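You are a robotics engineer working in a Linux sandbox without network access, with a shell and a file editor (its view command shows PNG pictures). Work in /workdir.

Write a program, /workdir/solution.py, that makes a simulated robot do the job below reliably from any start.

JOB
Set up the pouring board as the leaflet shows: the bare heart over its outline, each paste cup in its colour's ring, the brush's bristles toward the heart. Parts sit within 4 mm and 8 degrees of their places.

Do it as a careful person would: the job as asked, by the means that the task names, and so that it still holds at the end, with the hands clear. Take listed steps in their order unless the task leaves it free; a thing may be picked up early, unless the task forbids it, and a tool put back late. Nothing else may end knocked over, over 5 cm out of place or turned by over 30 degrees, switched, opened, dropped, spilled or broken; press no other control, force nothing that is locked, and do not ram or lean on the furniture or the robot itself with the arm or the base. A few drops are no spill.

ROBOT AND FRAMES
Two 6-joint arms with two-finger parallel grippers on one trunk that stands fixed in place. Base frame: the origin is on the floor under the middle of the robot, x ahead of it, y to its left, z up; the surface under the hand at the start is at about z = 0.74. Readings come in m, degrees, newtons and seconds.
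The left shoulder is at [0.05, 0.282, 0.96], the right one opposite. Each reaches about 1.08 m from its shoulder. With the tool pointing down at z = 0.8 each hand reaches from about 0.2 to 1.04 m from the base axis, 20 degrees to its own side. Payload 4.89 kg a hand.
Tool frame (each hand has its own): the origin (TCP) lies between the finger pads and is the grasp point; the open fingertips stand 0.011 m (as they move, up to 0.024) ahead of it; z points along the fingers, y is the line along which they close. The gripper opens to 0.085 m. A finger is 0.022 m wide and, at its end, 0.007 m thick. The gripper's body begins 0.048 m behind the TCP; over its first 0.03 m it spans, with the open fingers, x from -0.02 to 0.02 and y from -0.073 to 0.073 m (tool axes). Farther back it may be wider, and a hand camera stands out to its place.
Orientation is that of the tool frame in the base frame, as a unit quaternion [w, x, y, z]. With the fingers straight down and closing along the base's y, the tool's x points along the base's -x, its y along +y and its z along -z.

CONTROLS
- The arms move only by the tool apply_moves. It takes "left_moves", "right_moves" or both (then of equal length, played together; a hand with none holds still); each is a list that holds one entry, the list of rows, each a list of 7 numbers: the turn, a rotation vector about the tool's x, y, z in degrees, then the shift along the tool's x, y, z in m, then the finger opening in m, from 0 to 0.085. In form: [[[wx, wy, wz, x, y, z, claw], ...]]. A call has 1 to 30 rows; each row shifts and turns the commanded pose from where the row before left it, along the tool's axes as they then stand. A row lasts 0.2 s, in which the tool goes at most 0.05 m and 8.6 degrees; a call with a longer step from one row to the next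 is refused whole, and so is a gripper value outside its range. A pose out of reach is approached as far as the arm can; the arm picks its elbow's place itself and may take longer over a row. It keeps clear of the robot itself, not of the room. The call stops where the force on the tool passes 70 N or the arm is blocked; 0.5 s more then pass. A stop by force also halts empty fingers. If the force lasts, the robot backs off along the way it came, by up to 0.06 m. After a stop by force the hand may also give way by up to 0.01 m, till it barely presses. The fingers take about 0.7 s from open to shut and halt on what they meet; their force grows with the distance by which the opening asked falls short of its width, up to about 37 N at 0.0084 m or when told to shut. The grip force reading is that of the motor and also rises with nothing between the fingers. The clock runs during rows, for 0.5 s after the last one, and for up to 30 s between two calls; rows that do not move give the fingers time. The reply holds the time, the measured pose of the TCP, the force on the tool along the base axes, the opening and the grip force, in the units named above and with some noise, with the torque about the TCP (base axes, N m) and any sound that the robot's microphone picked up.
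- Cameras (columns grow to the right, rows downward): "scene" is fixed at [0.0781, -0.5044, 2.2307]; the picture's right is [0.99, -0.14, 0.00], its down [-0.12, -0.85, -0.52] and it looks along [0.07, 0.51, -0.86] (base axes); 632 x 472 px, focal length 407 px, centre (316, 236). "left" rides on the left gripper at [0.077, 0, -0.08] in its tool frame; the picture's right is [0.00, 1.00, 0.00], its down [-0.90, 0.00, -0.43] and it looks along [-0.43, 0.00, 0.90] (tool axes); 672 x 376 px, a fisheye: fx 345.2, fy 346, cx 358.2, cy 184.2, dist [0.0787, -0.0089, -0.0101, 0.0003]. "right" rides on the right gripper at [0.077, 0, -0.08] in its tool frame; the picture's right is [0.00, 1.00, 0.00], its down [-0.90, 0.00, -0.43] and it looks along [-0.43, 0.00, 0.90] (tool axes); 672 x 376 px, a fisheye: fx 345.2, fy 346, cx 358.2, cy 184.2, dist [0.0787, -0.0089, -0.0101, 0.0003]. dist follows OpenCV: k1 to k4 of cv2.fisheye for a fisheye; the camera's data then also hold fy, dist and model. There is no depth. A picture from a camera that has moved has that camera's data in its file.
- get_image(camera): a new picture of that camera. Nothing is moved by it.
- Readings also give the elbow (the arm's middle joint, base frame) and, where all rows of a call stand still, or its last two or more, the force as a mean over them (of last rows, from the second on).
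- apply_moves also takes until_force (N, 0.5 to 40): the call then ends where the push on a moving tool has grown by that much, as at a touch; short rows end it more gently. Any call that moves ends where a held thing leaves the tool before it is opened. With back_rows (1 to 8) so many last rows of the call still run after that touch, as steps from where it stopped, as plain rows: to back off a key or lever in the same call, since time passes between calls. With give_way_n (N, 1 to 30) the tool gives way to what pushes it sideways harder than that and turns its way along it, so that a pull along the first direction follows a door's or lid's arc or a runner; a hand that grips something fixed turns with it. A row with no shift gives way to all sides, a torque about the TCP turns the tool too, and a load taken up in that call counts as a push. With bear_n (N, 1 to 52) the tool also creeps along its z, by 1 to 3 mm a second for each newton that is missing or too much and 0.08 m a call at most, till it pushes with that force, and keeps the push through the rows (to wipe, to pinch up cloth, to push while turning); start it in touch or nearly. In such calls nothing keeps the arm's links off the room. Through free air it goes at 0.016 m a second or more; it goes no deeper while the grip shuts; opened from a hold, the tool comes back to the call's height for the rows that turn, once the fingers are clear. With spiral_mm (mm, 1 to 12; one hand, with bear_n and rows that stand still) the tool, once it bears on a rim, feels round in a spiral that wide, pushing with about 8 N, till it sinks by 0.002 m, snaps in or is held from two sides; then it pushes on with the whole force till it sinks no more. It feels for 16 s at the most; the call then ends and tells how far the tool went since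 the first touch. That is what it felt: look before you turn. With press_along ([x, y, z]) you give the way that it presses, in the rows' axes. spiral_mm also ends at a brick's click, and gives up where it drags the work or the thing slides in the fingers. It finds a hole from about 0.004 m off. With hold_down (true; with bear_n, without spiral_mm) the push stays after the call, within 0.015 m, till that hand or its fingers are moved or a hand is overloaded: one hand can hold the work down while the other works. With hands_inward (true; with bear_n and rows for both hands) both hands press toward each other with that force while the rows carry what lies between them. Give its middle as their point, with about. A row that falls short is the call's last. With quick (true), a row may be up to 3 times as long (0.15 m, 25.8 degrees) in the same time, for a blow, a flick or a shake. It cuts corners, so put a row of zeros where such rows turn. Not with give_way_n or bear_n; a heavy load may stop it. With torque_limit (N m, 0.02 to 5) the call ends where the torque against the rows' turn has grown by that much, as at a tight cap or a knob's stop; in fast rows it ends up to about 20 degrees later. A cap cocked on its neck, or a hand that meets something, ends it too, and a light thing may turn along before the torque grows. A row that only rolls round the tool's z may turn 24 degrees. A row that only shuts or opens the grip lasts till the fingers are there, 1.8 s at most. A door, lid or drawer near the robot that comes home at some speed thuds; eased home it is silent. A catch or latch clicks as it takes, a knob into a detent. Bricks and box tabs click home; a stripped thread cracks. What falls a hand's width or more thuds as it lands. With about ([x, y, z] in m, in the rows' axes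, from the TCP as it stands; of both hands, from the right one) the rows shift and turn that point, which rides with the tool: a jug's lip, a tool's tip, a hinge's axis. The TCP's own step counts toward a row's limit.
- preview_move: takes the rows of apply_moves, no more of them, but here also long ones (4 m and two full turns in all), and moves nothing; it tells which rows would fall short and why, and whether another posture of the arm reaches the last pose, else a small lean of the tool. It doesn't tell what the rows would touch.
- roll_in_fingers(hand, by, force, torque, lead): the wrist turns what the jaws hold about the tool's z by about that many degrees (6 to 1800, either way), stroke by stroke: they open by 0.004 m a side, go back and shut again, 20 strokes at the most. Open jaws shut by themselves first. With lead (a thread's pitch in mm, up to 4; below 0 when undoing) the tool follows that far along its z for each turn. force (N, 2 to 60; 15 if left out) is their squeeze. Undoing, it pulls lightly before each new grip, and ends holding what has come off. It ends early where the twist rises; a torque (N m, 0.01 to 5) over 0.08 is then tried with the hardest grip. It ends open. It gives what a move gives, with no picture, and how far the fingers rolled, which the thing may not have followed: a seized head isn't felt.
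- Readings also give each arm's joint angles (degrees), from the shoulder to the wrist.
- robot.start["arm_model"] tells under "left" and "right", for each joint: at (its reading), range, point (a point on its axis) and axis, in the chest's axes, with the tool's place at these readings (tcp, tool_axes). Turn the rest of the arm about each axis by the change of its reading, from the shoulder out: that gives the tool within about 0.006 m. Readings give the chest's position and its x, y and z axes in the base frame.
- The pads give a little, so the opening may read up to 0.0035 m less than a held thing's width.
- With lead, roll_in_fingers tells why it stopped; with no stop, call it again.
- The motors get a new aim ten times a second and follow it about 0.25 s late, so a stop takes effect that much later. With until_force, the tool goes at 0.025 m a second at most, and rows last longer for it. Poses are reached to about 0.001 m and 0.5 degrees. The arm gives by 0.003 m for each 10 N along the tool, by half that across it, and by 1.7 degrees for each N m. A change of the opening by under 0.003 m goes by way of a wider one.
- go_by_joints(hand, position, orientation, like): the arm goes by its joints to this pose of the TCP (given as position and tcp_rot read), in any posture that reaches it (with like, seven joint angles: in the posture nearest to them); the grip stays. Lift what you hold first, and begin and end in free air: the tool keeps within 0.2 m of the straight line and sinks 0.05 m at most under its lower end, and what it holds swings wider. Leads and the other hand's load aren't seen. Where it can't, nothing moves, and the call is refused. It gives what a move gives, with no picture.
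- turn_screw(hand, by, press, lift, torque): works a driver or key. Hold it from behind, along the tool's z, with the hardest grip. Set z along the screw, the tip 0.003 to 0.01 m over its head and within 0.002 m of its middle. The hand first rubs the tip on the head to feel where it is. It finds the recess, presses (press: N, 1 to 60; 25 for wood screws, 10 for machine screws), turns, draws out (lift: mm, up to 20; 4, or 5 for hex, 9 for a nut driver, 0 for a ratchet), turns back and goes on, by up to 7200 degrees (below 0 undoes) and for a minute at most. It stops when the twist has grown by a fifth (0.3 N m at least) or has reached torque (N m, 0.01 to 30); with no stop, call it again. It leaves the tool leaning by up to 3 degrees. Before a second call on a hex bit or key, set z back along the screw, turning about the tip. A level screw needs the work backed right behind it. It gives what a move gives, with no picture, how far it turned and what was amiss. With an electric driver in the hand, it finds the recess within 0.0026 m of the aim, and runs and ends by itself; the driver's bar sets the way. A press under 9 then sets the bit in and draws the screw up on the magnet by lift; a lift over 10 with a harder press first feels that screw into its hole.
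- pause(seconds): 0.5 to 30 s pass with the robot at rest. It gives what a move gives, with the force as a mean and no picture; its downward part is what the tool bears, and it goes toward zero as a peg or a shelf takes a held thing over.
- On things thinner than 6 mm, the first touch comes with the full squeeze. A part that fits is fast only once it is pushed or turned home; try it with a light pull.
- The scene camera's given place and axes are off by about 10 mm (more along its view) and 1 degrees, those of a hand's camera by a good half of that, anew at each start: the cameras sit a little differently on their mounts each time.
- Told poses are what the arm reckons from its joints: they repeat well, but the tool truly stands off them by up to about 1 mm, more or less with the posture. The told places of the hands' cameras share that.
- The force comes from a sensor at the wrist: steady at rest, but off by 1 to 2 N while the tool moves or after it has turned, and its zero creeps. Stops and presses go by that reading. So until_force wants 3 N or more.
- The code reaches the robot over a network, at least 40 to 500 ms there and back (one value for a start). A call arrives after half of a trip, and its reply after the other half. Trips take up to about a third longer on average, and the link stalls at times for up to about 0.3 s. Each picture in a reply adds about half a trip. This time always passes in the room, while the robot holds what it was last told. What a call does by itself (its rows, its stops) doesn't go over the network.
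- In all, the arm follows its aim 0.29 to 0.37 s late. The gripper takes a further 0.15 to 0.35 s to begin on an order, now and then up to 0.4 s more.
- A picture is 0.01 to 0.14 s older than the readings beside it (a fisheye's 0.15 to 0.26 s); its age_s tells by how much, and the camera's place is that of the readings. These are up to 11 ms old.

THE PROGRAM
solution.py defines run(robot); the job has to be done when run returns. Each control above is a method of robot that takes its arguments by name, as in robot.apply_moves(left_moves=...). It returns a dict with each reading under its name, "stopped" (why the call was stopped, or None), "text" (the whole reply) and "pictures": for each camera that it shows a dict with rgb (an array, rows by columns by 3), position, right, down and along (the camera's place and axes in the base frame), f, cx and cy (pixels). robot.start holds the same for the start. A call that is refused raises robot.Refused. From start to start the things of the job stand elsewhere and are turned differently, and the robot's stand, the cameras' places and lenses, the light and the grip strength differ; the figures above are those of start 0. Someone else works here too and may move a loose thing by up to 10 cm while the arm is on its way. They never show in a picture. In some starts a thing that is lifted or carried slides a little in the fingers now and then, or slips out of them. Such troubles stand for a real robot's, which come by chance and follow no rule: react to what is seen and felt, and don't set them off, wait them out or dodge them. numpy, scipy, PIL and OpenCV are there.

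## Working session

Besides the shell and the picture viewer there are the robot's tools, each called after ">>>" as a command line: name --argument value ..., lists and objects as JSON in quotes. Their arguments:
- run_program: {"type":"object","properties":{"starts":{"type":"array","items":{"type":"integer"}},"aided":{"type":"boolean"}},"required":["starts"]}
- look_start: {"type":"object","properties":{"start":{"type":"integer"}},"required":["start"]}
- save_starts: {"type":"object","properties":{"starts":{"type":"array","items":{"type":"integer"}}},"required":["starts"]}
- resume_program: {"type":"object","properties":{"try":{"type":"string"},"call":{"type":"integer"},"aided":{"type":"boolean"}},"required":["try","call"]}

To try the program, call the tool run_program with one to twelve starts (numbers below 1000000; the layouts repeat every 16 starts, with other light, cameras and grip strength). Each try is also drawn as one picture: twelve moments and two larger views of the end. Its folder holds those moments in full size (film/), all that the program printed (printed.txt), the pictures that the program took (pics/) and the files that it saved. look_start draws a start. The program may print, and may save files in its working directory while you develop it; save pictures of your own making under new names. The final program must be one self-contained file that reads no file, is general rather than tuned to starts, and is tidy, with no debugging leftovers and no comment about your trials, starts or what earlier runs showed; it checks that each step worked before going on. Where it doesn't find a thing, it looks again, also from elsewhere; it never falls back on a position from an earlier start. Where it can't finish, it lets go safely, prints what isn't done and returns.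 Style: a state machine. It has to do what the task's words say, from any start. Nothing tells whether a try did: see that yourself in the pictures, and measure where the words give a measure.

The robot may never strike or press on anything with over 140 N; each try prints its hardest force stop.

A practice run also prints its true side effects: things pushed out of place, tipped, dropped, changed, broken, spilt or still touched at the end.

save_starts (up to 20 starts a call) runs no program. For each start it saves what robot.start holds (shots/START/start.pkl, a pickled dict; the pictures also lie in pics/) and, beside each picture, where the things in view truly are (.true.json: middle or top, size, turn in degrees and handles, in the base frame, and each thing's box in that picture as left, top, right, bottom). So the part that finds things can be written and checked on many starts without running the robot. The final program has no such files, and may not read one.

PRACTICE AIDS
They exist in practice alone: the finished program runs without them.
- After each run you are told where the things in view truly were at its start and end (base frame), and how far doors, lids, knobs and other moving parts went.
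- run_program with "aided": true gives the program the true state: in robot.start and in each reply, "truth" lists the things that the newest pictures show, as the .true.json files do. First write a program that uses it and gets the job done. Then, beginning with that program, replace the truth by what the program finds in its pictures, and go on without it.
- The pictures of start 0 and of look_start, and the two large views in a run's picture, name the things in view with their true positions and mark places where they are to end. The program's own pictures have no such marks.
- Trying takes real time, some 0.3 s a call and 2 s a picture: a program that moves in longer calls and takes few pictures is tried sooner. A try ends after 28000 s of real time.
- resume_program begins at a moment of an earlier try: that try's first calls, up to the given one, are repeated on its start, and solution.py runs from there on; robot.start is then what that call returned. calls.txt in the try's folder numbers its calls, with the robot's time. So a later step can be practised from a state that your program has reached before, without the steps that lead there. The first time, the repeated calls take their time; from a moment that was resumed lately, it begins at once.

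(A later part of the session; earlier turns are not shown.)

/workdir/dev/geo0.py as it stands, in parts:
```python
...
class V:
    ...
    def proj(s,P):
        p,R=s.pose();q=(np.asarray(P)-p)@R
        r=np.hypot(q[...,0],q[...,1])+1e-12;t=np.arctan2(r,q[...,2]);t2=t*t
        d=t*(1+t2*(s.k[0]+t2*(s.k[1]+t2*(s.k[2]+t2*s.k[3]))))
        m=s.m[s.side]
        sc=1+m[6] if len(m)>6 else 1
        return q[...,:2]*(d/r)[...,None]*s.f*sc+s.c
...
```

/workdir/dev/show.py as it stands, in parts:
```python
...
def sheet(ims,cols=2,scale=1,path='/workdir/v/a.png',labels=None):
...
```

```bash
cd /workdir && ls -la . src dev && cat src/00_head.py src/10_geometry.py src/20_arm.py
```

```text
.:
total 52
drwxr-xr-x  9 agent agent  4096 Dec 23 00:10 .
drwxr-xr-x 22 root  root   4096 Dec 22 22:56 ..
drwxr-xr-x  2 agent agent  4096 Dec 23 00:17 dev
drwxr-xr-x  2 agent agent  4096 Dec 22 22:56 pics
drwxr-xr-x 20 agent agent  4096 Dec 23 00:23 runs
drwxr-xr-x 18 agent agent  4096 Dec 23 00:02 shots
-rw-r--r--  1 agent agent 12821 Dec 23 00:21 solution.py
drwxr-xr-x  2 agent agent  4096 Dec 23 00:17 src
drwxr-xr-x  3 agent agent  4096 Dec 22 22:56 start0
drwxr-xr-x  2 agent agent  4096 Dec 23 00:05 v

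dev:
total 56
drwxr-xr-x 2 agent agent 4096 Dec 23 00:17 .
drwxr-xr-x 9 agent agent 4096 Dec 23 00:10 ..
-rw-r--r-- 1 agent agent 1158 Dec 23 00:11 cal2.pkl
-rw-r--r-- 1 agent agent 3152 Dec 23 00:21 collect.py
-rw-r--r-- 1 agent agent 1684 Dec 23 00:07 explore_base.py
-rw-r--r-- 1 agent agent 2461 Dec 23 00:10 geo0.py
-rw-r--r-- 1 agent agent  362 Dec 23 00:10 m1.py
-rw-r--r-- 1 agent agent 4468 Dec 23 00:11 m2.py
-rw-r--r-- 1 agent agent  646 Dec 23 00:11 m3.py
-rw-r--r-- 1 agent agent 1558 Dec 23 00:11 m4.py
-rw-r--r-- 1 agent agent  551 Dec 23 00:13 m5.py
-rw-r--r-- 1 agent agent  815 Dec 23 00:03 mont.py
-rw-r--r-- 1 agent agent 1024 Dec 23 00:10 show.py

src:
total 24
drwxr-xr-x 2 agent agent 4096 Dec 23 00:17 .
drwxr-xr-x 9 agent agent 4096 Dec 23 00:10 ..
-rw-r--r-- 1 agent agent  916 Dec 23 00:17 00_head.py
-rw-r--r-- 1 agent agent 2323 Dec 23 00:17 10_geometry.py
-rw-r--r-- 1 agent agent 6430 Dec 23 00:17 20_arm.py
"""Set up the pouring board in the leaflet's order.

Four riser cups go over the discs, the heart onto the risers, the paste cups and the dropper into
their rings, the brush onto its rests and the stir stick into its slot.

Things are found in the hand cameras by their shapes and colours.  Each grasp and each path is
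checked against the arm's reach and against what was seen on the table.  Lengths are in metres and
angles in radians unless a name says otherwise; a pose is a 4 x 4 matrix in the base frame.
"""
from dataclasses import dataclass, field
from enum import Enum, auto
from itertools import product

import cv2
import numpy as np
from scipy.optimize import least_squares
from scipy.spatial.transform import Rotation

DEG = np.pi / 180
UP = np.array([0.0, 0.0, 1.0])
TABLE_Z = 0.74
OPEN = 0.085


class Trouble(Exception):
    """A step did not go as meant; the state machine decides how to go on."""


# ---------------------------------------------------------------------------------------------
# Poses
# ---------------------------------------------------------------------------------------------

def shift(x=0.0, y=0.0, z=0.0):
    pose = np.eye(4)
    pose[:3, 3] = x, y, z
    return pose


def turn(x=0.0, y=0.0, z=0.0):
    """The pose of a rotation vector."""
    pose = np.eye(4)
    pose[:3, :3] = Rotation.from_rotvec([x, y, z]).as_matrix()
    return pose


def level(x, y, z, yaw=0.0):
    return shift(x, y, z) @ turn(z=yaw)


def pointing(point, heading=0.0, lean=0.0):
    """A tool pose with the fingers down, swung forward by lean; heading 0 has the camera behind."""
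    return level(*point, heading) @ turn(y=-lean) @ np.diag([-1.0, 1.0, -1.0, 1.0])


def raised(pose, height):
    return shift(z=height) @ pose


def inverse(pose):
    return np.linalg.inv(pose)


def transform(pose, points):
    return np.asarray(points) @ pose[:3, :3].T + pose[:3, 3]


def unit(vectors):
    return vectors / (np.linalg.norm(vectors, axis=-1, keepdims=True) + 1e-12)


def wrap(angle):
    return (angle + np.pi) % (2 * np.pi) - np.pi


def yaw_of(pose):
    return np.arctan2(pose[1, 0], pose[0, 0])


def apart(a, b):
    """The level distance between two poses."""
    return float(np.linalg.norm(a[:2, 3] - b[:2, 3]))


def rotvec(matrix):
    return Rotation.from_matrix(matrix[..., :3, :3]).as_rotvec()


def between(start, end, step=0.04, swing=7 * DEG, long_way=False):
    """Poses on the straight line from start to end; the turn about the vertical is kept apart."""
    _, _, twist, scalar = Rotation.from_matrix(end[:3, :3] @ start[:3, :3].T).as_quat()
    yaw = wrap(2 * np.arctan2(twist, scalar))
    if long_way:
        yaw -= np.copysign(2 * np.pi, yaw)
    tilt = rotvec(start[:3, :3].T @ turn(z=-yaw)[:3, :3] @ end[:3, :3])
    travel = end[:3, 3] - start[:3, 3]
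    count = int(max(np.linalg.norm(travel) / step, (abs(yaw) + np.linalg.norm(tilt)) / swing)) + 1
    part = np.arange(1, count + 1)[:, None] / count
    poses = np.tile(np.eye(4), (count, 1, 1))
    poses[:, :3, :3] = (Rotation.from_rotvec(part * yaw * UP).as_matrix() @ start[:3, :3]
                        @ Rotation.from_rotvec(part * tilt).as_matrix())
    poses[:, :3, 3] = start[:3, 3] + part * travel
    return poses


# ---------------------------------------------------------------------------------------------
# The arm's reach and bulk
# ---------------------------------------------------------------------------------------------

SHOULDER = np.array([0.06, 0.42, 0.96])
UPPER_ARM, FOREARM, WRIST_ASIDE, WRIST_LINK, HAND_LENGTH = 0.425, 0.392, 0.134, 0.1, 0.242
JOINT_RANGE = np.array([[-165, 165], [-90, 108], [12, 150], [-61, 268], [-165, 165],
                        [-170, 170]]) * DEG
WRIST_LOCK = 9 * DEG


def solve_arm(side, poses, wrist):
    """Joint angles for tool poses, whether each is within reach, and balls that cover the links.

    wrist is the sign of the fifth joint.  The right arm is the mirror image of the left one.
    """
    mirror = np.array([1.0, 1.0 if side == "left" else -1.0, 1.0])
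    tool_x, tool_z, tcp = (poses[:, :3, k] * mirror for k in (0, 2, 3))
    centre = tcp - HAND_LENGTH * tool_z
    offset = centre - SHOULDER
    radius = np.maximum(np.hypot(offset[:, 0], offset[:, 1]), 1.5 * WRIST_ASIDE)
    q1 = -np.arctan2(offset[:, 1], offset[:, 0]) - np.arcsin(WRIST_ASIDE / radius)
    ahead = np.stack([np.cos(q1), -np.sin(q1), 0 * q1], 1)
    aside = np.cross(UP, ahead)
    q5 = wrist * np.arccos(np.clip(-(tool_z * aside).sum(1), -1, 1))
    pitch = np.arctan2(wrist * (tool_z * ahead).sum(1), -wrist * tool_z[:, 2])
    link = np.cos(pitch)[:, None] * ahead + np.sin(pitch)[:, None] * UP
    forearm_end = centre - WRIST_LINK * link + WRIST_ASIDE * aside
    out, up = ((forearm_end - SHOULDER) * ahead).sum(1), forearm_end[:, 2] - SHOULDER[2]
    bend = (out ** 2 + up ** 2 - UPPER_ARM ** 2 - FOREARM ** 2) / (2 * UPPER_ARM * FOREARM)
    q3 = np.arccos(np.clip(bend, -1, 1))
    q2 = np.arctan2(out, up) - np.arctan2(FOREARM * np.sin(q3), UPPER_ARM + FOREARM * np.cos(q3))
    q4 = wrap(pitch + q2 + q3 - 100 * DEG) + 100 * DEG
    q6 = np.arctan2((tool_x * np.cross(tool_z, link)).sum(1), -(tool_x * link).sum(1))
    joints = np.stack([q1, q2, q3, q4, q5, q6], 1)
    reached = ((joints > JOINT_RANGE[:, 0]) & (joints < JOINT_RANGE[:, 1])).all(1)
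    reached &= (abs(q5) > WRIST_LOCK) & (radius > 0.25)

    elbow = SHOULDER + UPPER_ARM * (np.sin(q2)[:, None] * ahead + np.cos(q2)[:, None] * UP)
    centres = [forearm_end + part * (elbow - forearm_end) for part in (0, 0.12, 0.25, 0.4, 0.6)]
    centres += [forearm_end + across * aside for across in (0.025, -0.045, -0.09)]
    centres += [centre - back * link for back in (0.125, 0.09, 0.045, 0)] + [centre - 0.025 * tool_z]
    balls = np.concatenate([np.stack(centres, 1) * mirror,
                            np.full((len(poses), len(centres), 1), 0.047)], 2)
    return joints, reached, balls


def fingertip(gap):
    """How far the fingertips stand ahead of the TCP at this opening."""
    return float(np.interp(gap, [0, 0.02, 0.04, 0.06, 0.075, 0.085],
                           [0.0245, 0.0242, 0.0226, 0.0192, 0.0148, 0.011]))


def gripper_balls(gap):
    """Balls (x, y, z, radius) in the tool frame that cover the gripper and its camera."""
    half, tip = gap / 2, fingertip(gap)
    joint = np.array([half + 0.025, tip - 0.048])
    knuckle = np.array([0.0555 + 0.1 * gap, -0.061 - 0.28 * gap])
    finger = [(x, half + 0.004, tip - 0.0035, 0.004) for x in (-0.008, 0, 0.008)]
    for x in (-1, 1):
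        finger += [(x * 0.0055, half + 0.0065, tip - back, 0.0068) for back in (0.012, 0.022, 0.032)]
        finger += [(x * 0.009, half + 0.01, tip - 0.043, 0.008)]
        finger += [(x * 0.007, *(joint + part * (knuckle - joint)), 0.008)
                   for part in (0, 0.33, 0.67, 1)]
    finger += [(0, 0.017, -0.064, 0.017), (0, 0.024, -0.085, 0.021)]
    body = [(0, 0, -back, 0.041) for back in (0.125, 0.15, 0.175, 0.2)]
    body += [(0.083, 0, -0.098, 0.022), (0.052, 0, -0.112, 0.012), (-0.04, 0, -0.1, 0.027)]
    return np.vstack([finger, np.array(finger) * [1, -1, 1, 1], body])


# ---------------------------------------------------------------------------------------------
# Solids to keep clear of
# ---------------------------------------------------------------------------------------------

class Convex:
    """The space behind some planes, each given by a point and its outward normal."""

    def __init__(self, pose, planes, centre=(0, 0, 0), extent=np.inf):
        points, normals = (np.array(column, float) for column in zip(*planes))
        self.normals = unit(normals) @ pose[:3, :3].T
        self.offsets = (transform(pose, points) * self.normals).sum(1)
        self.centre, self.extent = transform(pose, centre), extent

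    def distance(self, points):
        return (points @ self.normals.T - self.offsets).max(-1)


class Cone:
    """An upright cut cone between two heights of a pose."""

    def __init__(self, pose, x, y, heights, radii):
        self.centre = transform(pose, (x, y, np.mean(heights)))
        self.half = (heights[1] - heights[0]) / 2
        self.radii = radii
        self.extent = np.hypot(self.half, max(radii))

    def distance(self, points):
        offset = points - self.centre
        radius = np.interp(offset[..., 2], (-self.half, self.half), self.radii)
        beside = np.hypot(offset[..., 0], offset[..., 1]) - radius
        beyond = abs(offset[..., 2]) - self.half
        return (np.hypot(np.maximum(beside, 0), np.maximum(beyond, 0))
                + np.minimum(np.maximum(beside, beyond), 0))


def box(pose, low, high):
    planes = [(high, axis) for axis in np.eye(3)] + [(low, -axis) for axis in np.eye(3)]
    return Convex(pose, planes, np.add(low, high) / 2, np.linalg.norm(np.subtract(high, low)) / 2)


def clearance(balls, solids, limit=0.04):
    """For each set of balls (sets x balls x 4) the least gap to the solids, up to a limit."""
    points, radii = balls[..., :3].reshape(-1, 3), balls[..., 3].ravel()
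    gaps = np.full(len(points), limit)
    for solid in solids:
        reach = solid.extent + radii + limit
        near = np.flatnonzero(((points - solid.centre) ** 2).sum(1) < reach ** 2)
        gaps[near] = np.minimum(gaps[near], solid.distance(points[near]) - radii[near])
    return gaps.reshape(balls.shape[:2]).min(1)


def placed_balls(poses, balls):
    """Balls given in a frame, at each pose of that frame."""
    centres = balls[:, :3] @ poses[:, :3, :3].transpose(0, 2, 1) + poses[:, None, :3, 3]
    return np.concatenate([centres, np.broadcast_to(balls[:, 3:], (len(poses), len(balls), 1))], 2)
```

```bash
cd /workdir && cat dev/collect.py dev/geo0.py dev/show.py dev/m2.py
```

```text
import pickle
OUT=[]
class H:
    def __init__(s,robot,n):
        s.r=robot;s.n=n;s.last=robot.start;s.gap=0.085
    def pose(s):
        T=np.eye(4);q=s.last[s.n+'_tcp_rot'];T[:3,:3]=Rotation.from_quat([*q[1:],q[0]]).as_matrix();T[:3,3]=s.last[s.n+'_position'];return T
    def go(s,T,still=1,step=0.045,**k):
        cur=s.pose();path=between(cur,T,step)
        j,ok,_=solve_arm(s.n,path,1)
        if not ok.all() or abs(np.diff(j,axis=0)).max(initial=0)>1: return False
        rows=[]
        for P in path:
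            D=inverse(cur)@P;cur=P;rows.append([*map(float,rotvec(D)/DEG),*map(float,D[:3,3]),s.gap])
        rows+=[[0.]*6+[s.gap]]*still
        for i in range(0,len(rows),30): s.last=s.r.apply_moves(**{s.n+'_moves':[rows[i:i+30]]},**k)
        E=inverse(T)@s.pose();jj=np.delete(s.last[s.n+'_joint angles'],2)
        0 and print(s.n,len(rows),(E[:3,3]*1000).round(1),(rotvec(E)/DEG).round(2),s.last['stopped'],(jj-j[-1]/DEG).round(1))
        return True
    def shot(s,tag=''):
        r=s.r.get_image(camera=s.n);OUT.append(dict(tag=tag,side=s.n,read={k:v for k,v in s.last.items() if k!='pictures'},pic=r['pictures'][s.n],truth=r.get('truth')))
    def viewpose(s,target,dist,yaw,pitch):
        T=pointing((0,0,0),yaw*DEG,(pitch-25.5)*DEG);R=T[:3,:3]
        T[:3,3]=np.array(target)-R@np.array([-0.43,0,0.903])*dist-R@np.array([0.077,0,-0.08]);return T
def run(robot):
    L=H(robot,'left');R=H(robot,'right')
    for h,v in ((R,[(0.42,-0.22,-8),(0.78,-0.22,-8),(0.42,-0.5,0)]),(L,[(0.42,0.15,-8),(0.76,0.15,-8),(0.76,0.48,-8),(0.42,0.48,-8)])):
        for x,y,l in v:
            h.go(pointing((x,y,1.08),0,l*DEG))
            if l: h.shot('survey')
    tr={}
    for o in OUT:
        for t in o['truth']:
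            if 'size' in t: tr[(t['name'],tuple(t['centre']))]=t
    things=list(tr.values());b=[t for t in things if t['name']=='pouring board'][0];bc=np.r_[b['centre'][:2],0.754]
    for h,az,park in ((L,0,(0.42,0.55,1.08)),(R,25,(0.42,-0.5,1.08))):
        az=np.arctan2(bc[1]-(0.3 if h is L else -0.3),bc[0]-0.06)/DEG
        for yaw in (0,-50,50,110,-110):
            for pitch,back in ((15,0),(30,0),(30,0.06),(45,0),(45,0.06),(30,0.12),(45,0.12)):
                T=h.viewpose(bc-back*np.array([np.cos(az*DEG),np.sin(az*DEG),0]),0.29,yaw+az,pitch)
                if solve_arm(h.n,T[None],1)[1][0]:
                    if h.go(T): h.shot('board')
                    break
        for t in things:
            c=np.array(t['centre']);n=t['name']
            if not any(k in n for k in('cup','dropper','plywood','dabbing')) or (c[1]>0.05)!=(h is L): continue
            az=np.arctan2(c[1]-(0.3 if h is L else -0.3),c[0]-0.06)/DEG
            for pitch in (20,35,50,60):
                T=h.viewpose(c,0.2 if 'cup' in n else 0.24,az,pitch)
                if solve_arm(h.n,T[None],1)[1][0]:
                    up=h.pose();up[2,3]=max(up[2,3],0.93);h.go(up,0);up=T.copy();up[2,3]=max(up[2,3],0.93);h.go(up,0)
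                    if h.go(T): h.shot(n)
                    break
        up=h.pose();up[2,3]=0.97;h.go(up,0);h.go(pointing(park))
    pickle.dump(dict(views=OUT,things=things),open('shots.pkl','wb'))
import numpy as np,cv2,pickle
from scipy.spatial.transform import Rotation as Rot
from scipy.optimize import least_squares
from scipy.ndimage import map_coordinates
np.set_printoptions(precision=4,suppress=True,linewidth=160)
def Rz(a): c,s=np.cos(a),np.sin(a);return np.array([[c,-s,0],[s,c,0],[0,0,1]])
class V:
    def __init__(s,pic,side,mounts):
        s.rgb=pic['rgb'];s.side=side;s.m=mounts
        R=np.array([pic['right'],pic['down'],pic['along']]).T
        u,_,vt=np.linalg.svd(R);s.R0=u@vt;s.p0=np.array(pic['position'])
        s.f=np.array([pic['f'],pic['fy']]);s.c=np.array([pic['cx'],pic['cy']]);s.k=np.array(pic['dist'])
        s.img=cv2.GaussianBlur(s.rgb.astype(np.float32),(0,0),0.7)
    def pose(s):
        m=s.m[s.side];return s.p0+s.R0@m[:3],s.R0@Rot.from_rotvec(m[3:6]).as_matrix()
    def proj(s,P):
        p,R=s.pose();q=(np.asarray(P)-p)@R
        r=np.hypot(q[...,0],q[...,1])+1e-12;t=np.arctan2(r,q[...,2]);t2=t*t
        d=t*(1+t2*(s.k[0]+t2*(s.k[1]+t2*(s.k[2]+t2*s.k[3]))))
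        m=s.m[s.side]
        sc=1+m[6] if len(m)>6 else 1
        return q[...,:2]*(d/r)[...,None]*s.f*sc+s.c
    def ray(s,uv):
        x=(np.asarray(uv,float)-s.c)/s.f;d=np.hypot(x[...,0],x[...,1])+1e-12;t=d.copy()
        for _ in range(10):
            t2=t*t;t=d/(1+t2*(s.k[0]+t2*(s.k[1]+t2*(s.k[2]+t2*s.k[3]))))
        q=np.concatenate([x*(np.sin(t)/d)[...,None],np.cos(t)[...,None]],-1)
        return q@s.pose()[1].T
    def plane(s,uv,z):
        p=s.pose()[0];r=s.ray(uv);return p+r*((z-p[2])/r[...,2])[...,None]
    def rect(s,o,ex,ey,xr,yr,res):
        xs=np.arange(xr[0],xr[1],res);ys=np.arange(yr[1],yr[0],-res)
        P=np.array(o)+xs[None,:,None]*np.array(ex)+ys[:,None,None]*np.array(ey)
        uv=s.proj(P).astype(np.float32)
        return cv2.remap(s.rgb,uv[...,0],uv[...,1],cv2.INTER_CUBIC)
def grid(im,xr,yr,res,step=0.01):
    im=np.ascontiguousarray(im[:,:,::-1]);ov=im.copy()
    for x in np.arange(np.ceil(xr[0]/step),xr[1]/step):
        u=int(round((x*step-xr[0])/res));cv2.line(ov,(u,0),(u,im.shape[0]),(0,255,255) if x%5 else (0,0,255),1)
        if x%2==0: cv2.putText(im,f'{x*step*1000:.0f}',(u-10,12),0,0.4,(255,0,0),1)
    for y in np.arange(np.ceil(yr[0]/step),yr[1]/step):
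        v=int(round((yr[1]-y*step)/res));cv2.line(ov,(0,v),(im.shape[1],v),(0,255,255) if y%5 else (0,0,255),1)
        if y%2==0: cv2.putText(im,f'{y*step*1000:.0f}',(0,v+4),0,0.4,(255,0,0),1)
    return cv2.addWeighted(im,0.8,ov,0.2,0)
import pickle,cv2,numpy as np,sys
def sheet(ims,cols=2,scale=1,path='/workdir/v/a.png',labels=None):
    out=[]
    for i,im in enumerate(ims):
        im=cv2.resize(np.ascontiguousarray(im),None,fx=scale,fy=scale,interpolation=cv2.INTER_CUBIC if scale>=1 else cv2.INTER_AREA)
        if im.ndim==2: im=cv2.cvtColor(im,cv2.COLOR_GRAY2BGR)
        if labels: cv2.putText(im,str(labels[i]),(4,16),0,0.55,(0,0,0),3);cv2.putText(im,str(labels[i]),(4,16),0,0.55,(0,255,255),1)
        out.append(im)
    h=max(i.shape[0] for i in out);w=max(i.shape[1] for i in out)
    out=[cv2.copyMakeBorder(i,0,h-i.shape[0],0,w-i.shape[1],0) for i in out]
    while len(out)%cols: out.append(np.zeros_like(out[0]))
    cv2.imwrite(path,np.vstack([np.hstack(out[i:i+cols]) for i in range(0,len(out),cols)]))
if __name__=='__main__':
    o=pickle.load(open(sys.argv[1],'rb'));idx=eval(sys.argv[2]);
    sheet([o[i]['pic']['rgb'][::-1,::-1,::-1] for i in idx],int(sys.argv[3]),float(sys.argv[4]),sys.argv[5],[f"{i} {o[i]['tag']}" for i in idx])
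from geo0 import *
from show import sheet
o=pickle.load(open('../runs/004_start2/shots.pkl','rb'))
M={'left':np.zeros(7),'right':np.zeros(7)}
vs=[V(s['pic'],s['side'],M) for s in o]
use=[0,1,2,3,4,5,6,7,8,9,10,11,26,27,28,16,17,22]
P=dict(bx=0.719,by=0.214,yaw=np.radians(-88),z=0.7545,hx=-0.075,ty=-0.0947,s=0.105,
 d1x=0.043,d1y=0.038,d2x=0.0305,d2y=-0.029,dr=0.0205,dz=0.002,
 rx=0.062,ry=0.075,gx=0.132,gy=0.075,sx=0.062,sy=0.003,ux=0.132,uy=0.003,ro=0.028,ri=0.022,uo=0.0225,ui=0.0175,rz=0.013,
 kx=0.132,ky=-0.055,kw=0.013,kh=0.010,kz=0.028,sw=0.0056,sh=0.0018,W=0.17,Hh=0.115)
def circ(x,y,z,r,n=36,a0=0,a1=2*np.pi):
    a=a0+(np.arange(n)+.5)/n*(a1-a0);N=np.c_[np.cos(a),np.sin(a),0*a];return np.array([x,y,z])+r*N,N
def seg(a,b,n):
    a=np.array(a);b=np.array(b);t=(np.arange(n)+1)/(n+1);d=(b-a)/np.linalg.norm(b-a);return a+t[:,None]*(b-a),np.tile([d[1],-d[0],0],(n,1))
def box(x,y,z,w,h,n):
    c=[(x-w,y-h,z),(x+w,y-h,z),(x+w,y+h,z),(x-w,y+h,z)]
    s=[seg(c[i],c[(i+1)%4],n) for i in range(4)];return np.vstack([a for a,_ in s]),np.vstack([b for _,b in s])
def model(p):
    s=p['s'];q=s/np.sqrt(2);hx=p['hx'];ty=p['ty'];E=[]
    E.append((*seg((hx,ty,0),(hx+q,ty+q,0),20),'line'));E.append((*seg((hx-q,ty+q,0),(hx,ty,0),20),'line'))
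    E.append((*circ(hx+q/2,ty+1.5*q,0,s/2,30,-np.pi/4,3*np.pi/4),'line'));E.append((*circ(hx-q/2,ty+1.5*q,0,s/2,30,np.pi/4,5*np.pi/4),'line'))
    for sg in(-1,1):
        for k in '12': E.append((*circ(hx+sg*p[f'd{k}x'],p[f'd{k}y'],p['dz'],p['dr'],24),'disc'))
    for k in 'rgsu':
        E.append((*circ(p[k+'x'],p[k+'y'],p['rz'],p['uo' if k=='u' else 'ro']),'far'))
        a,n=circ(p[k+'x'],p[k+'y'],p['rz'],p['ui' if k=='u' else 'ri']);E.append((a,-n,'far'))
    E.append((*box(p['kx'],p['ky'],p['kz'],p['kw'],p['kh'],6),'far'))
    E.append((*box(p['kx'],p['ky'],p['kz'],p['sw'],p['sh'],3),'dark'))
    E.append((*box(0,0,0,p['W'],p['Hh'],25),'edge'))
    X=np.vstack([e[0] for e in E]);N=np.vstack([e[1] for e in E]);K=np.concatenate([[e[2]]*len(e[0]) for e in E])
    R=Rz(p['yaw']);return X@R.T+[p['bx'],p['by'],p['z']],N@R.T,K
def measure(v,X,N,K,w):
    uv=v.proj(X);T=np.cross([0,0,1],N);t=v.proj(X+1e-4*T)-uv;t/=np.linalg.norm(t,axis=1)[:,None];n=np.c_[t[:,1],-t[:,0]]
    n*=np.sign(((v.proj(X+1e-4*N)-uv)*n).sum(1))[:,None]
    d=np.arange(-w-2,w+2.01,0.25);S=uv[:,None]+d[None,:,None]*n[:,None]
    pr=np.stack([map_coordinates(v.img[...,c],[S[...,1],S[...,0]],order=1) for c in range(3)],-1);L=pr.mean(-1)
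    g=pr[:,12:-4]-pr[:,4:-12];line=(L[:,16:]+L[:,:-16])/2-L[:,8:-8]-0.5*abs(L[:,16:]-L[:,:-16])
    sc=np.where((K=='line')[:,None],line,np.where(np.isin(K,['disc','dark'])[:,None],g.mean(-1),np.linalg.norm(g,axis=-1)/1.7))
    i=sc.argmax(1);ok=(i>0)&(i<sc.shape[1]-1)&(sc.max(1)>np.where(K=='dark',8,12))&(uv[:,0]>8)&(uv[:,0]<664)&(uv[:,1]>8)&(uv[:,1]<368)
    ray=X-v.pose()[0];ray/=np.linalg.norm(ray,axis=1)[:,None];face=(ray*N).sum(1)
    ok&=np.where(K=='far',face>0.05,True)&np.where(K=='edge',face<-0.1,True)&np.where(K=='disc',face>-0.3,True)
    ok&=~((uv[:,1]>250)&(abs(uv[:,0]-358)>110))
    j=np.clip(i,1,sc.shape[1]-2);r=np.arange(len(j));a,b,c=sc[r,j-1],sc[r,j],sc[r,j+1]
    off=d[8:-8][j]+0.25*np.clip(0.5*(a-c)/(a-2*b+c-1e-9),-1,1)
    return np.flatnonzero(ok),(uv+off[:,None]*n)[ok],n[ok]
def solve(free,w,mf,kinds=None):
    X,N,K=model(P)
    ms=[measure(vs[i],X,N,K,w) for i in use]
    if kinds: ms=[tuple(a[np.isin(K[m[0]],kinds)] for a in m) for m in ms]
    def res(x):
        P.update(zip(free,x));M['left'][:mf]=x[len(free):len(free)+mf];M['right'][:mf]=x[len(free)+mf:]
        X=model(P)[0]
        return np.concatenate([((vs[i].proj(X[m[0]])-m[1])*m[2]).sum(1) for i,m in zip(use,ms)]+[M['left'][:6]*20,M['right'][:6]*20])
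    r=least_squares(res,np.r_[[P[k] for k in free],M['left'][:mf],M['right'][:mf]],loss='cauchy',f_scale=max(0.4,w/6),x_scale=1e-3,max_nfev=25)
    e=res(r.x);print(w,len(e),np.median(abs(e)),M['left']*1000,M['right']*1000)
    k=0;out=[]
    for m in ms: out.append(np.median(abs(e[k:k+len(m[0])])) if len(m[0]) else 0);k+=len(m[0])
    return np.array(out)
base=['bx','by','yaw','z']
for w in (14,10,6): solve(base,w,6,['line','disc'])
allp=[k for k in P if k not in('hx','ty','W','Hh')]
for w in (6,4,3): solve(allp,w,6,['line','disc','far','dark'])
for w in (5,3,2,2): e=solve([k for k in P if k!='Hh'],w,6)
print(e);print({k:round(float(v)*1000,2) for k,v in P.items()},np.degrees(P['yaw']))
pickle.dump((P,M),open('cal2.pkl','wb'))
```

View /workdir/start0/pics/000_scene.png

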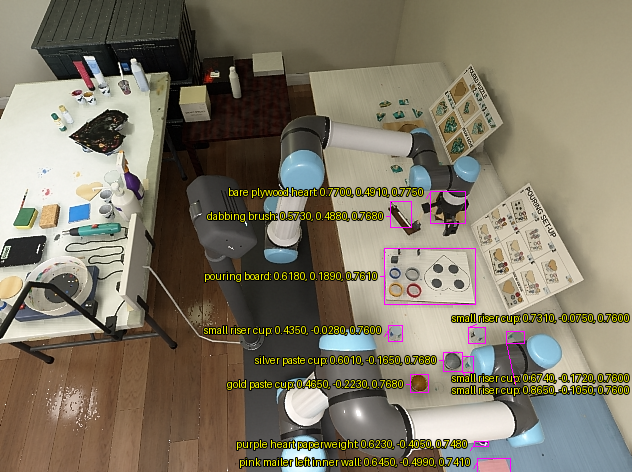

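```bash
cd /workdir && cat > dev/data.py <<'E'
import pickle,glob,re
def load():
    D={}
    for f in sorted(glob.glob('/workdir/runs/00[67]_start*/shots.pkl')):
        D[int(re.search(r'start(\d+)',f).group(1))]=pickle.load(open(f,'rb'))
    return dict(sorted(D.items()))
E
cd dev && python -c "
from data import *
from show import sheet
D=load()
for s,d in D.items():
    print(s,len(d['views']),' | '.join(f\"{t['name'].split()[0][:4]}{t['name'].split()[1][:3] if len(t['name'].split())>1 else ''} {t['centre'][0]:.2f},{t['centre'][1]:.2f}\"+(f\" {t.get('yaw_deg',t.get('turn',''))}\" if any(k in t['name'] for k in('board','ply','brush')) else '') for t in sorted(d['things'],key=lambda t:t['name']) if any(k in t['name'] for k in('cup','dropper','plywood','dabbing','board','stick'))))
print(D[0]['things'][0]); print(sorted({t['name'] for d in D.values() for t in d['things']}))
v=D[0]['views']
sheet([o['pic']['rgb'][::-1,::-1,::-1] for o in v[:6]],2,1,'/workdir/v/a.png',[o['side']+str(o['read'][o['side']+'_position']) for o in v[:6]])
"
```

```text
0 24 alcodro 0.77,-0.22 | bareply 0.77,0.49  | boarres 0.78,0.49  | dabbbru 0.57,0.49  | goldpas 0.47,-0.22 | pourboa 0.62,0.19  | redpas 0.84,-0.23 | silvpas 0.60,-0.17 | smalris 0.73,-0.07 | smalris 0.67,-0.17 | smalris 0.43,-0.03 | smalris 0.86,-0.10 | upristi 0.63,0.42
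1 24 alcodro 1.01,-0.27 | bareply 0.81,0.43  | boarres 0.82,0.43  | dabbbru 0.54,0.30  | goldpas 0.73,-0.27 | pourboa 0.78,0.11  | redpas 0.54,-0.19 | silvpas 0.80,-0.16 | smalris 0.56,0.04 | smalris 0.62,-0.22 | smalris 0.86,-0.25 | smalris 0.67,-0.11 | upristi 0.61,0.25
3 24 alcodro 0.68,-0.18 | bareply 0.66,0.54  | boarres 0.67,0.54  | dabbbru 0.51,0.51  | goldpas 0.60,-0.12 | pourboa 0.46,0.21  | redpas 0.65,-0.02 | silvpas 0.76,-0.15 | smalris 0.51,-0.17 | smalris 0.50,-0.02 | smalris 0.90,-0.07 | smalris 0.79,-0.06 | upristi 0.53,0.42
4 24 alcodro 0.70,-0.28 | bareply 0.82,0.37  | boarres 0.83,0.37  | dabbbru 0.54,0.34  | goldpas 0.58,-0.03 | pourboa 0.80,0.06  | redpas 0.71,-0.20 | silvpas 0.60,0.15 | smalris 0.62,-0.32 | smalris 0.51,-0.12 | smalris 1.06,-0.30 | smalris 0.84,-0.24 | upristi 0.60,0.28
5 23 alcodro 0.91,-0.15 | bareply 0.66,0.50  | boarres 0.67,0.50  | dabbbru 0.51,0.52  | goldpas 0.51,-0.11 | pourboa 0.64,0.21  | redpas 0.75,-0.07 | silvpas 0.41,0.10 | smalris 0.45,0.30 | smalris 0.38,-0.05 | smalris 0.89,-0.07 | smalris 0.77,-0.19 | upristi 0.55,0.43
6 23 alcodro 0.92,-0.15 | bareply 0.75,0.40  | boarres 0.76,0.41  | dabbbru 0.53,0.43  | goldpas 0.76,-0.30 | pourboa 0.73,0.11  | redpas 0.46,-0.07 | silvpas 0.57,-0.16 | smalris 0.53,0.10 | smalris 0.74,-0.21 | smalris 0.82,-0.15 | smalris 0.70,-0.12 | upristi 0.55,0.34
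7 24 alcodro 0.83,-0.13 | bareply 0.86,0.44  | boarres 0.87,0.44  | dabbbru 0.61,0.42  | goldpas 0.93,-0.25 | pourboa 0.75,0.13  | redpas 0.71,-0.23 | silvpas 0.89,-0.15 | smalris 0.51,-0.13 | smalris 0.66,-0.08 | smalris 1.07,-0.18 | smalris 0.84,-0.26 | upristi 0.61,0.33
8 24 alcodro 0.93,-0.12 | bareply 0.76,0.48  | boarres 0.76,0.48  | dabbbru 0.47,0.40  | goldpas 0.60,-0.18 | pourboa 0.71,0.17  | redpas 0.79,-0.16 | silvpas 0.51,0.04 | smalris 0.51,0.18 | smalris 0.51,-0.15 | smalris 0.75,-0.08 | smalris 0.70,-0.19 | upristi 0.52,0.32
9 24 alcodro 0.81,-0.21 | bareply 0.82,0.47  | boarres 0.83,0.47  | dabbbru 0.52,0.37  | goldpas 0.70,-0.18 | pourboa 0.78,0.16  | redpas 0.79,-0.12 | silvpas 1.08,-0.16 | smalris 0.58,0.11 | smalris 0.56,-0.03 | smalris 0.58,-0.15 | smalris 0.90,-0.10 | upristi 0.57,0.29
10 24 alcodro 0.76,-0.27 | bareply 0.83,0.39  | boarres 0.83,0.39  | dabbbru 0.60,0.39  | goldpas 0.58,-0.34 | pourboa 0.72,0.06  | redpas 0.80,-0.17 | silvpas 0.69,-0.16 | smalris 0.53,-0.03 | smalris 0.56,-0.20 | smalris 0.68,-0.28 | smalris 1.02,-0.28 | upristi 0.64,0.31
11 24 alcodro 0.68,-0.05 | bareply 0.81,0.40  | boarres 0.81,0.41  | dabbbru 0.63,0.40  | goldpas 0.77,-0.04 | pourboa 0.70,0.16  | redpas 0.85,-0.27 | silvpas 0.95,-0.23 | smalris 0.58,-0.02 | smalris 0.61,-0.20 | smalris 0.76,-0.17 | smalris 0.86,-0.05 | upristi 0.67,0.33
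12 24 alcodro 1.05,-0.17 | bareply 0.85,0.43  | boarres 0.86,0.43  | dabbbru 0.61,0.44  | goldpas 0.74,-0.06 | pourboa 0.65,0.15  | redpas 0.90,-0.21 | silvpas 0.72,-0.20 | smalris 0.93,0.01 | smalris 0.90,-0.10 | smalris 0.89,0.29 | smalris 0.90,0.19 | upristi 0.60,0.35
14 24 alcodro 0.77,-0.20 | bareply 0.71,0.35  | boarres 0.72,0.35  | dabbbru 0.47,0.38  | goldpas 0.47,-0.21 | pourboa 0.58,0.10  | redpas 0.58,-0.13 | silvpas 0.73,-0.33 | smalris 0.66,-0.35 | smalris 0.70,-0.24 | smalris 0.47,-0.30 | smalris 0.81,-0.28 | upristi 0.51,0.29
15 21 alcodro 0.75,-0.23 | bareply 0.88,0.42  | boarres 0.88,0.42  | dabbbru 0.61,0.32  | goldpas 0.77,-0.16 | pourboa 0.85,0.11  | redpas 1.08,-0.20 | silvpas 0.86,-0.14 | smalris 0.60,-0.04 | smalris 0.91,-0.23 | smalris 0.66,-0.23 | smalris 0.96,-0.14 | upristi 0.66,0.25
{'name': 'pouring board', 'centre': [0.618, 0.189, 0.761], 'size': [0.34, 0.23, 0.042], 'yaw': 170.0, 'tilt': 0, 'foot_top_z': [0.74, 0.782]}
['alcohol dropper', 'bare plywood heart', 'board rest', 'brush holder', 'dabbing brush', 'gold paste cup', 'pendant box', 'pouring board', 'pouring leaflet', 'purple heart paperweight', 'puzzle piece', 'red paste cup', 'silver paste cup', 'small riser cup', 'upright stir stick']
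```

View /workdir/v/a.png

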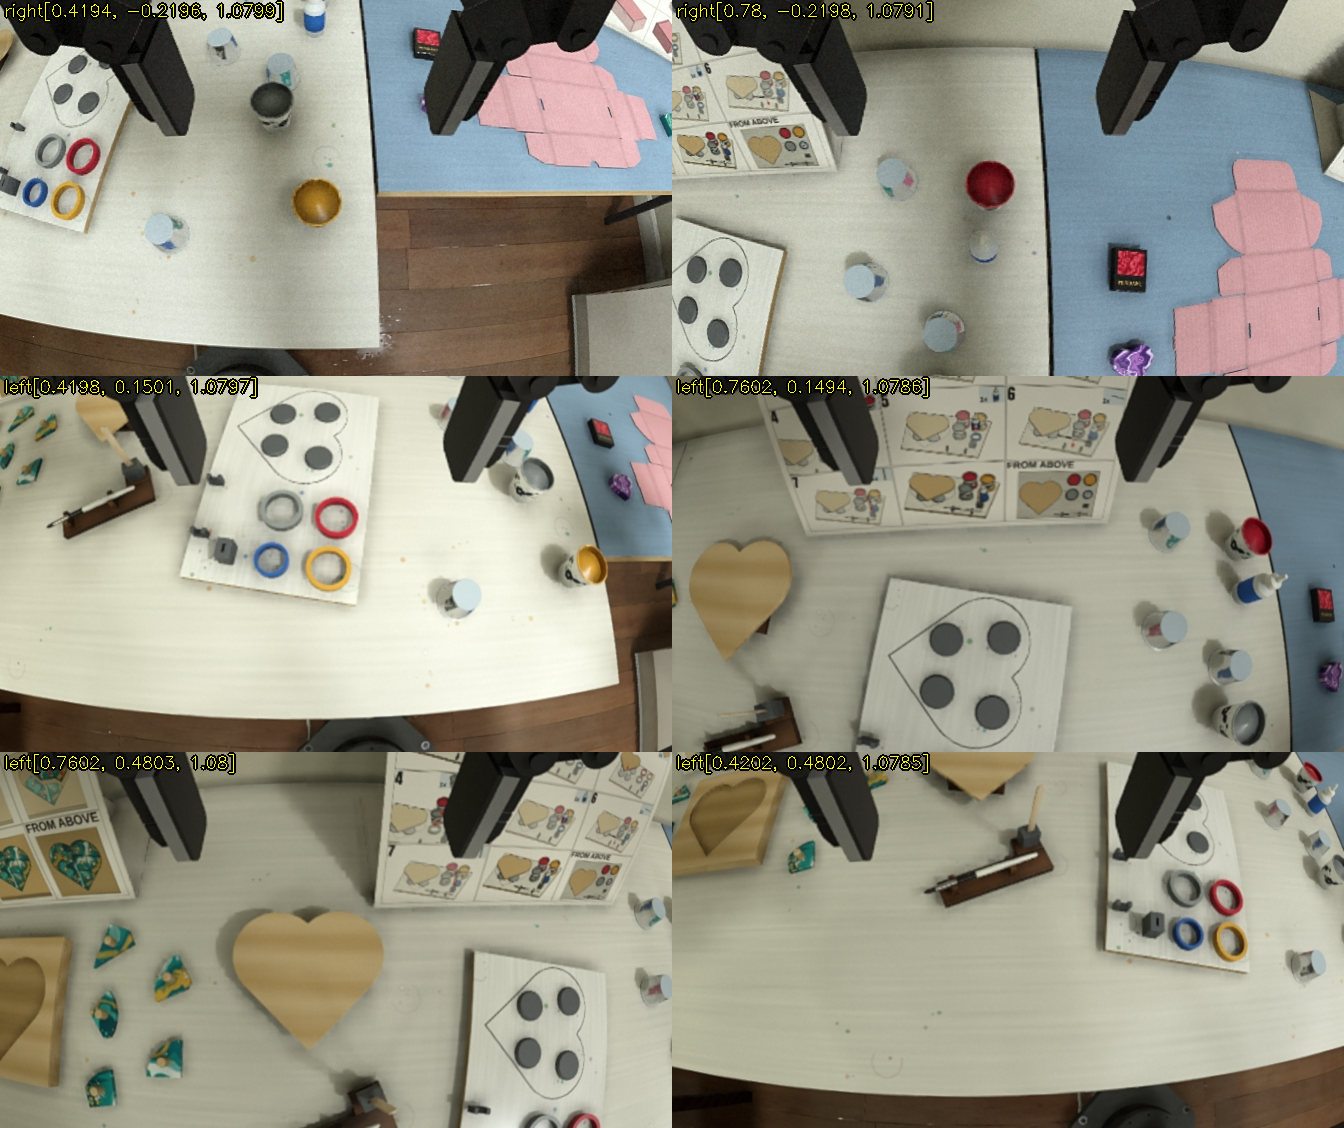

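```bash
cd /workdir/dev && cat > mosaic.py <<'E'
from data import *
from geo0 import *
from show import sheet
D=load();M={'left':np.zeros(7),'right':np.zeros(7)}
ims=[]
for s,d in D.items():
    best=None
    xs=np.arange(1.35,0.25,-0.003);ys=np.arange(1.05,-0.5,-0.003)
    P=np.stack(np.broadcast_arrays(xs[:,None],ys[None],0.74),-1)
    out=np.zeros(P.shape,np.uint8);w=np.full(P.shape[:2],9.)
    for o in d['views'][:6]:
        v=V(o['pic'],o['side'],M);uv=v.proj(P).astype(np.float32)
        im=cv2.remap(v.rgb,uv[...,0],uv[...,1],cv2.INTER_LINEAR)
        ok=(uv[...,0]>0)&(uv[...,0]<671)&(uv[...,1]>0)&(uv[...,1]<375)&~((uv[...,1]>235)&(abs(uv[...,0]-358)>105)&(abs(uv[...,0]-358)<260))&~(uv[...,1]>310)
        dist=np.hypot(*(P[...,:2]-v.p0[:2]).transpose(2,0,1));m=ok&(dist<w);out[m]=im[m];w[m]=dist[m]
    ims.append(out[:,:,::-1])
    print(s,[(t['centre'],t['yaw']) for t in d['things'] if 'leaflet' in t['name']])
sheet(ims,4,0.9,'/workdir/v/a.png',list(D))
E
python mosaic.py
```

```text
0 [([0.971, 0.197, 0.873], -88.0)]
1 [([1.026, 0.11, 0.873], -93.0)]
3 [([0.882, 0.217, 0.873], -93.0)]
4 [([1.039, 0.06, 0.873], -90.0)]
5 [([0.886, 0.224, 0.873], -92.0)]
6 [([0.979, 0.211, 0.873], -87.0)]
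7 [([1.099, 0.121, 0.873], -90.0)]
8 [([0.943, 0.146, 0.873], -89.0)]
9 [([1.039, 0.215, 0.873], -88.0)]
10 [([0.984, 0.043, 0.873], -92.0)]
11 [([1.029, 0.153, 0.873], -87.0)]
12 [([1.074, 0.271, 0.873], -90.0)]
14 [([0.92, 0.066, 0.873], -91.0)]
15 [([1.1, 0.118, 0.873], -90.0)]
```

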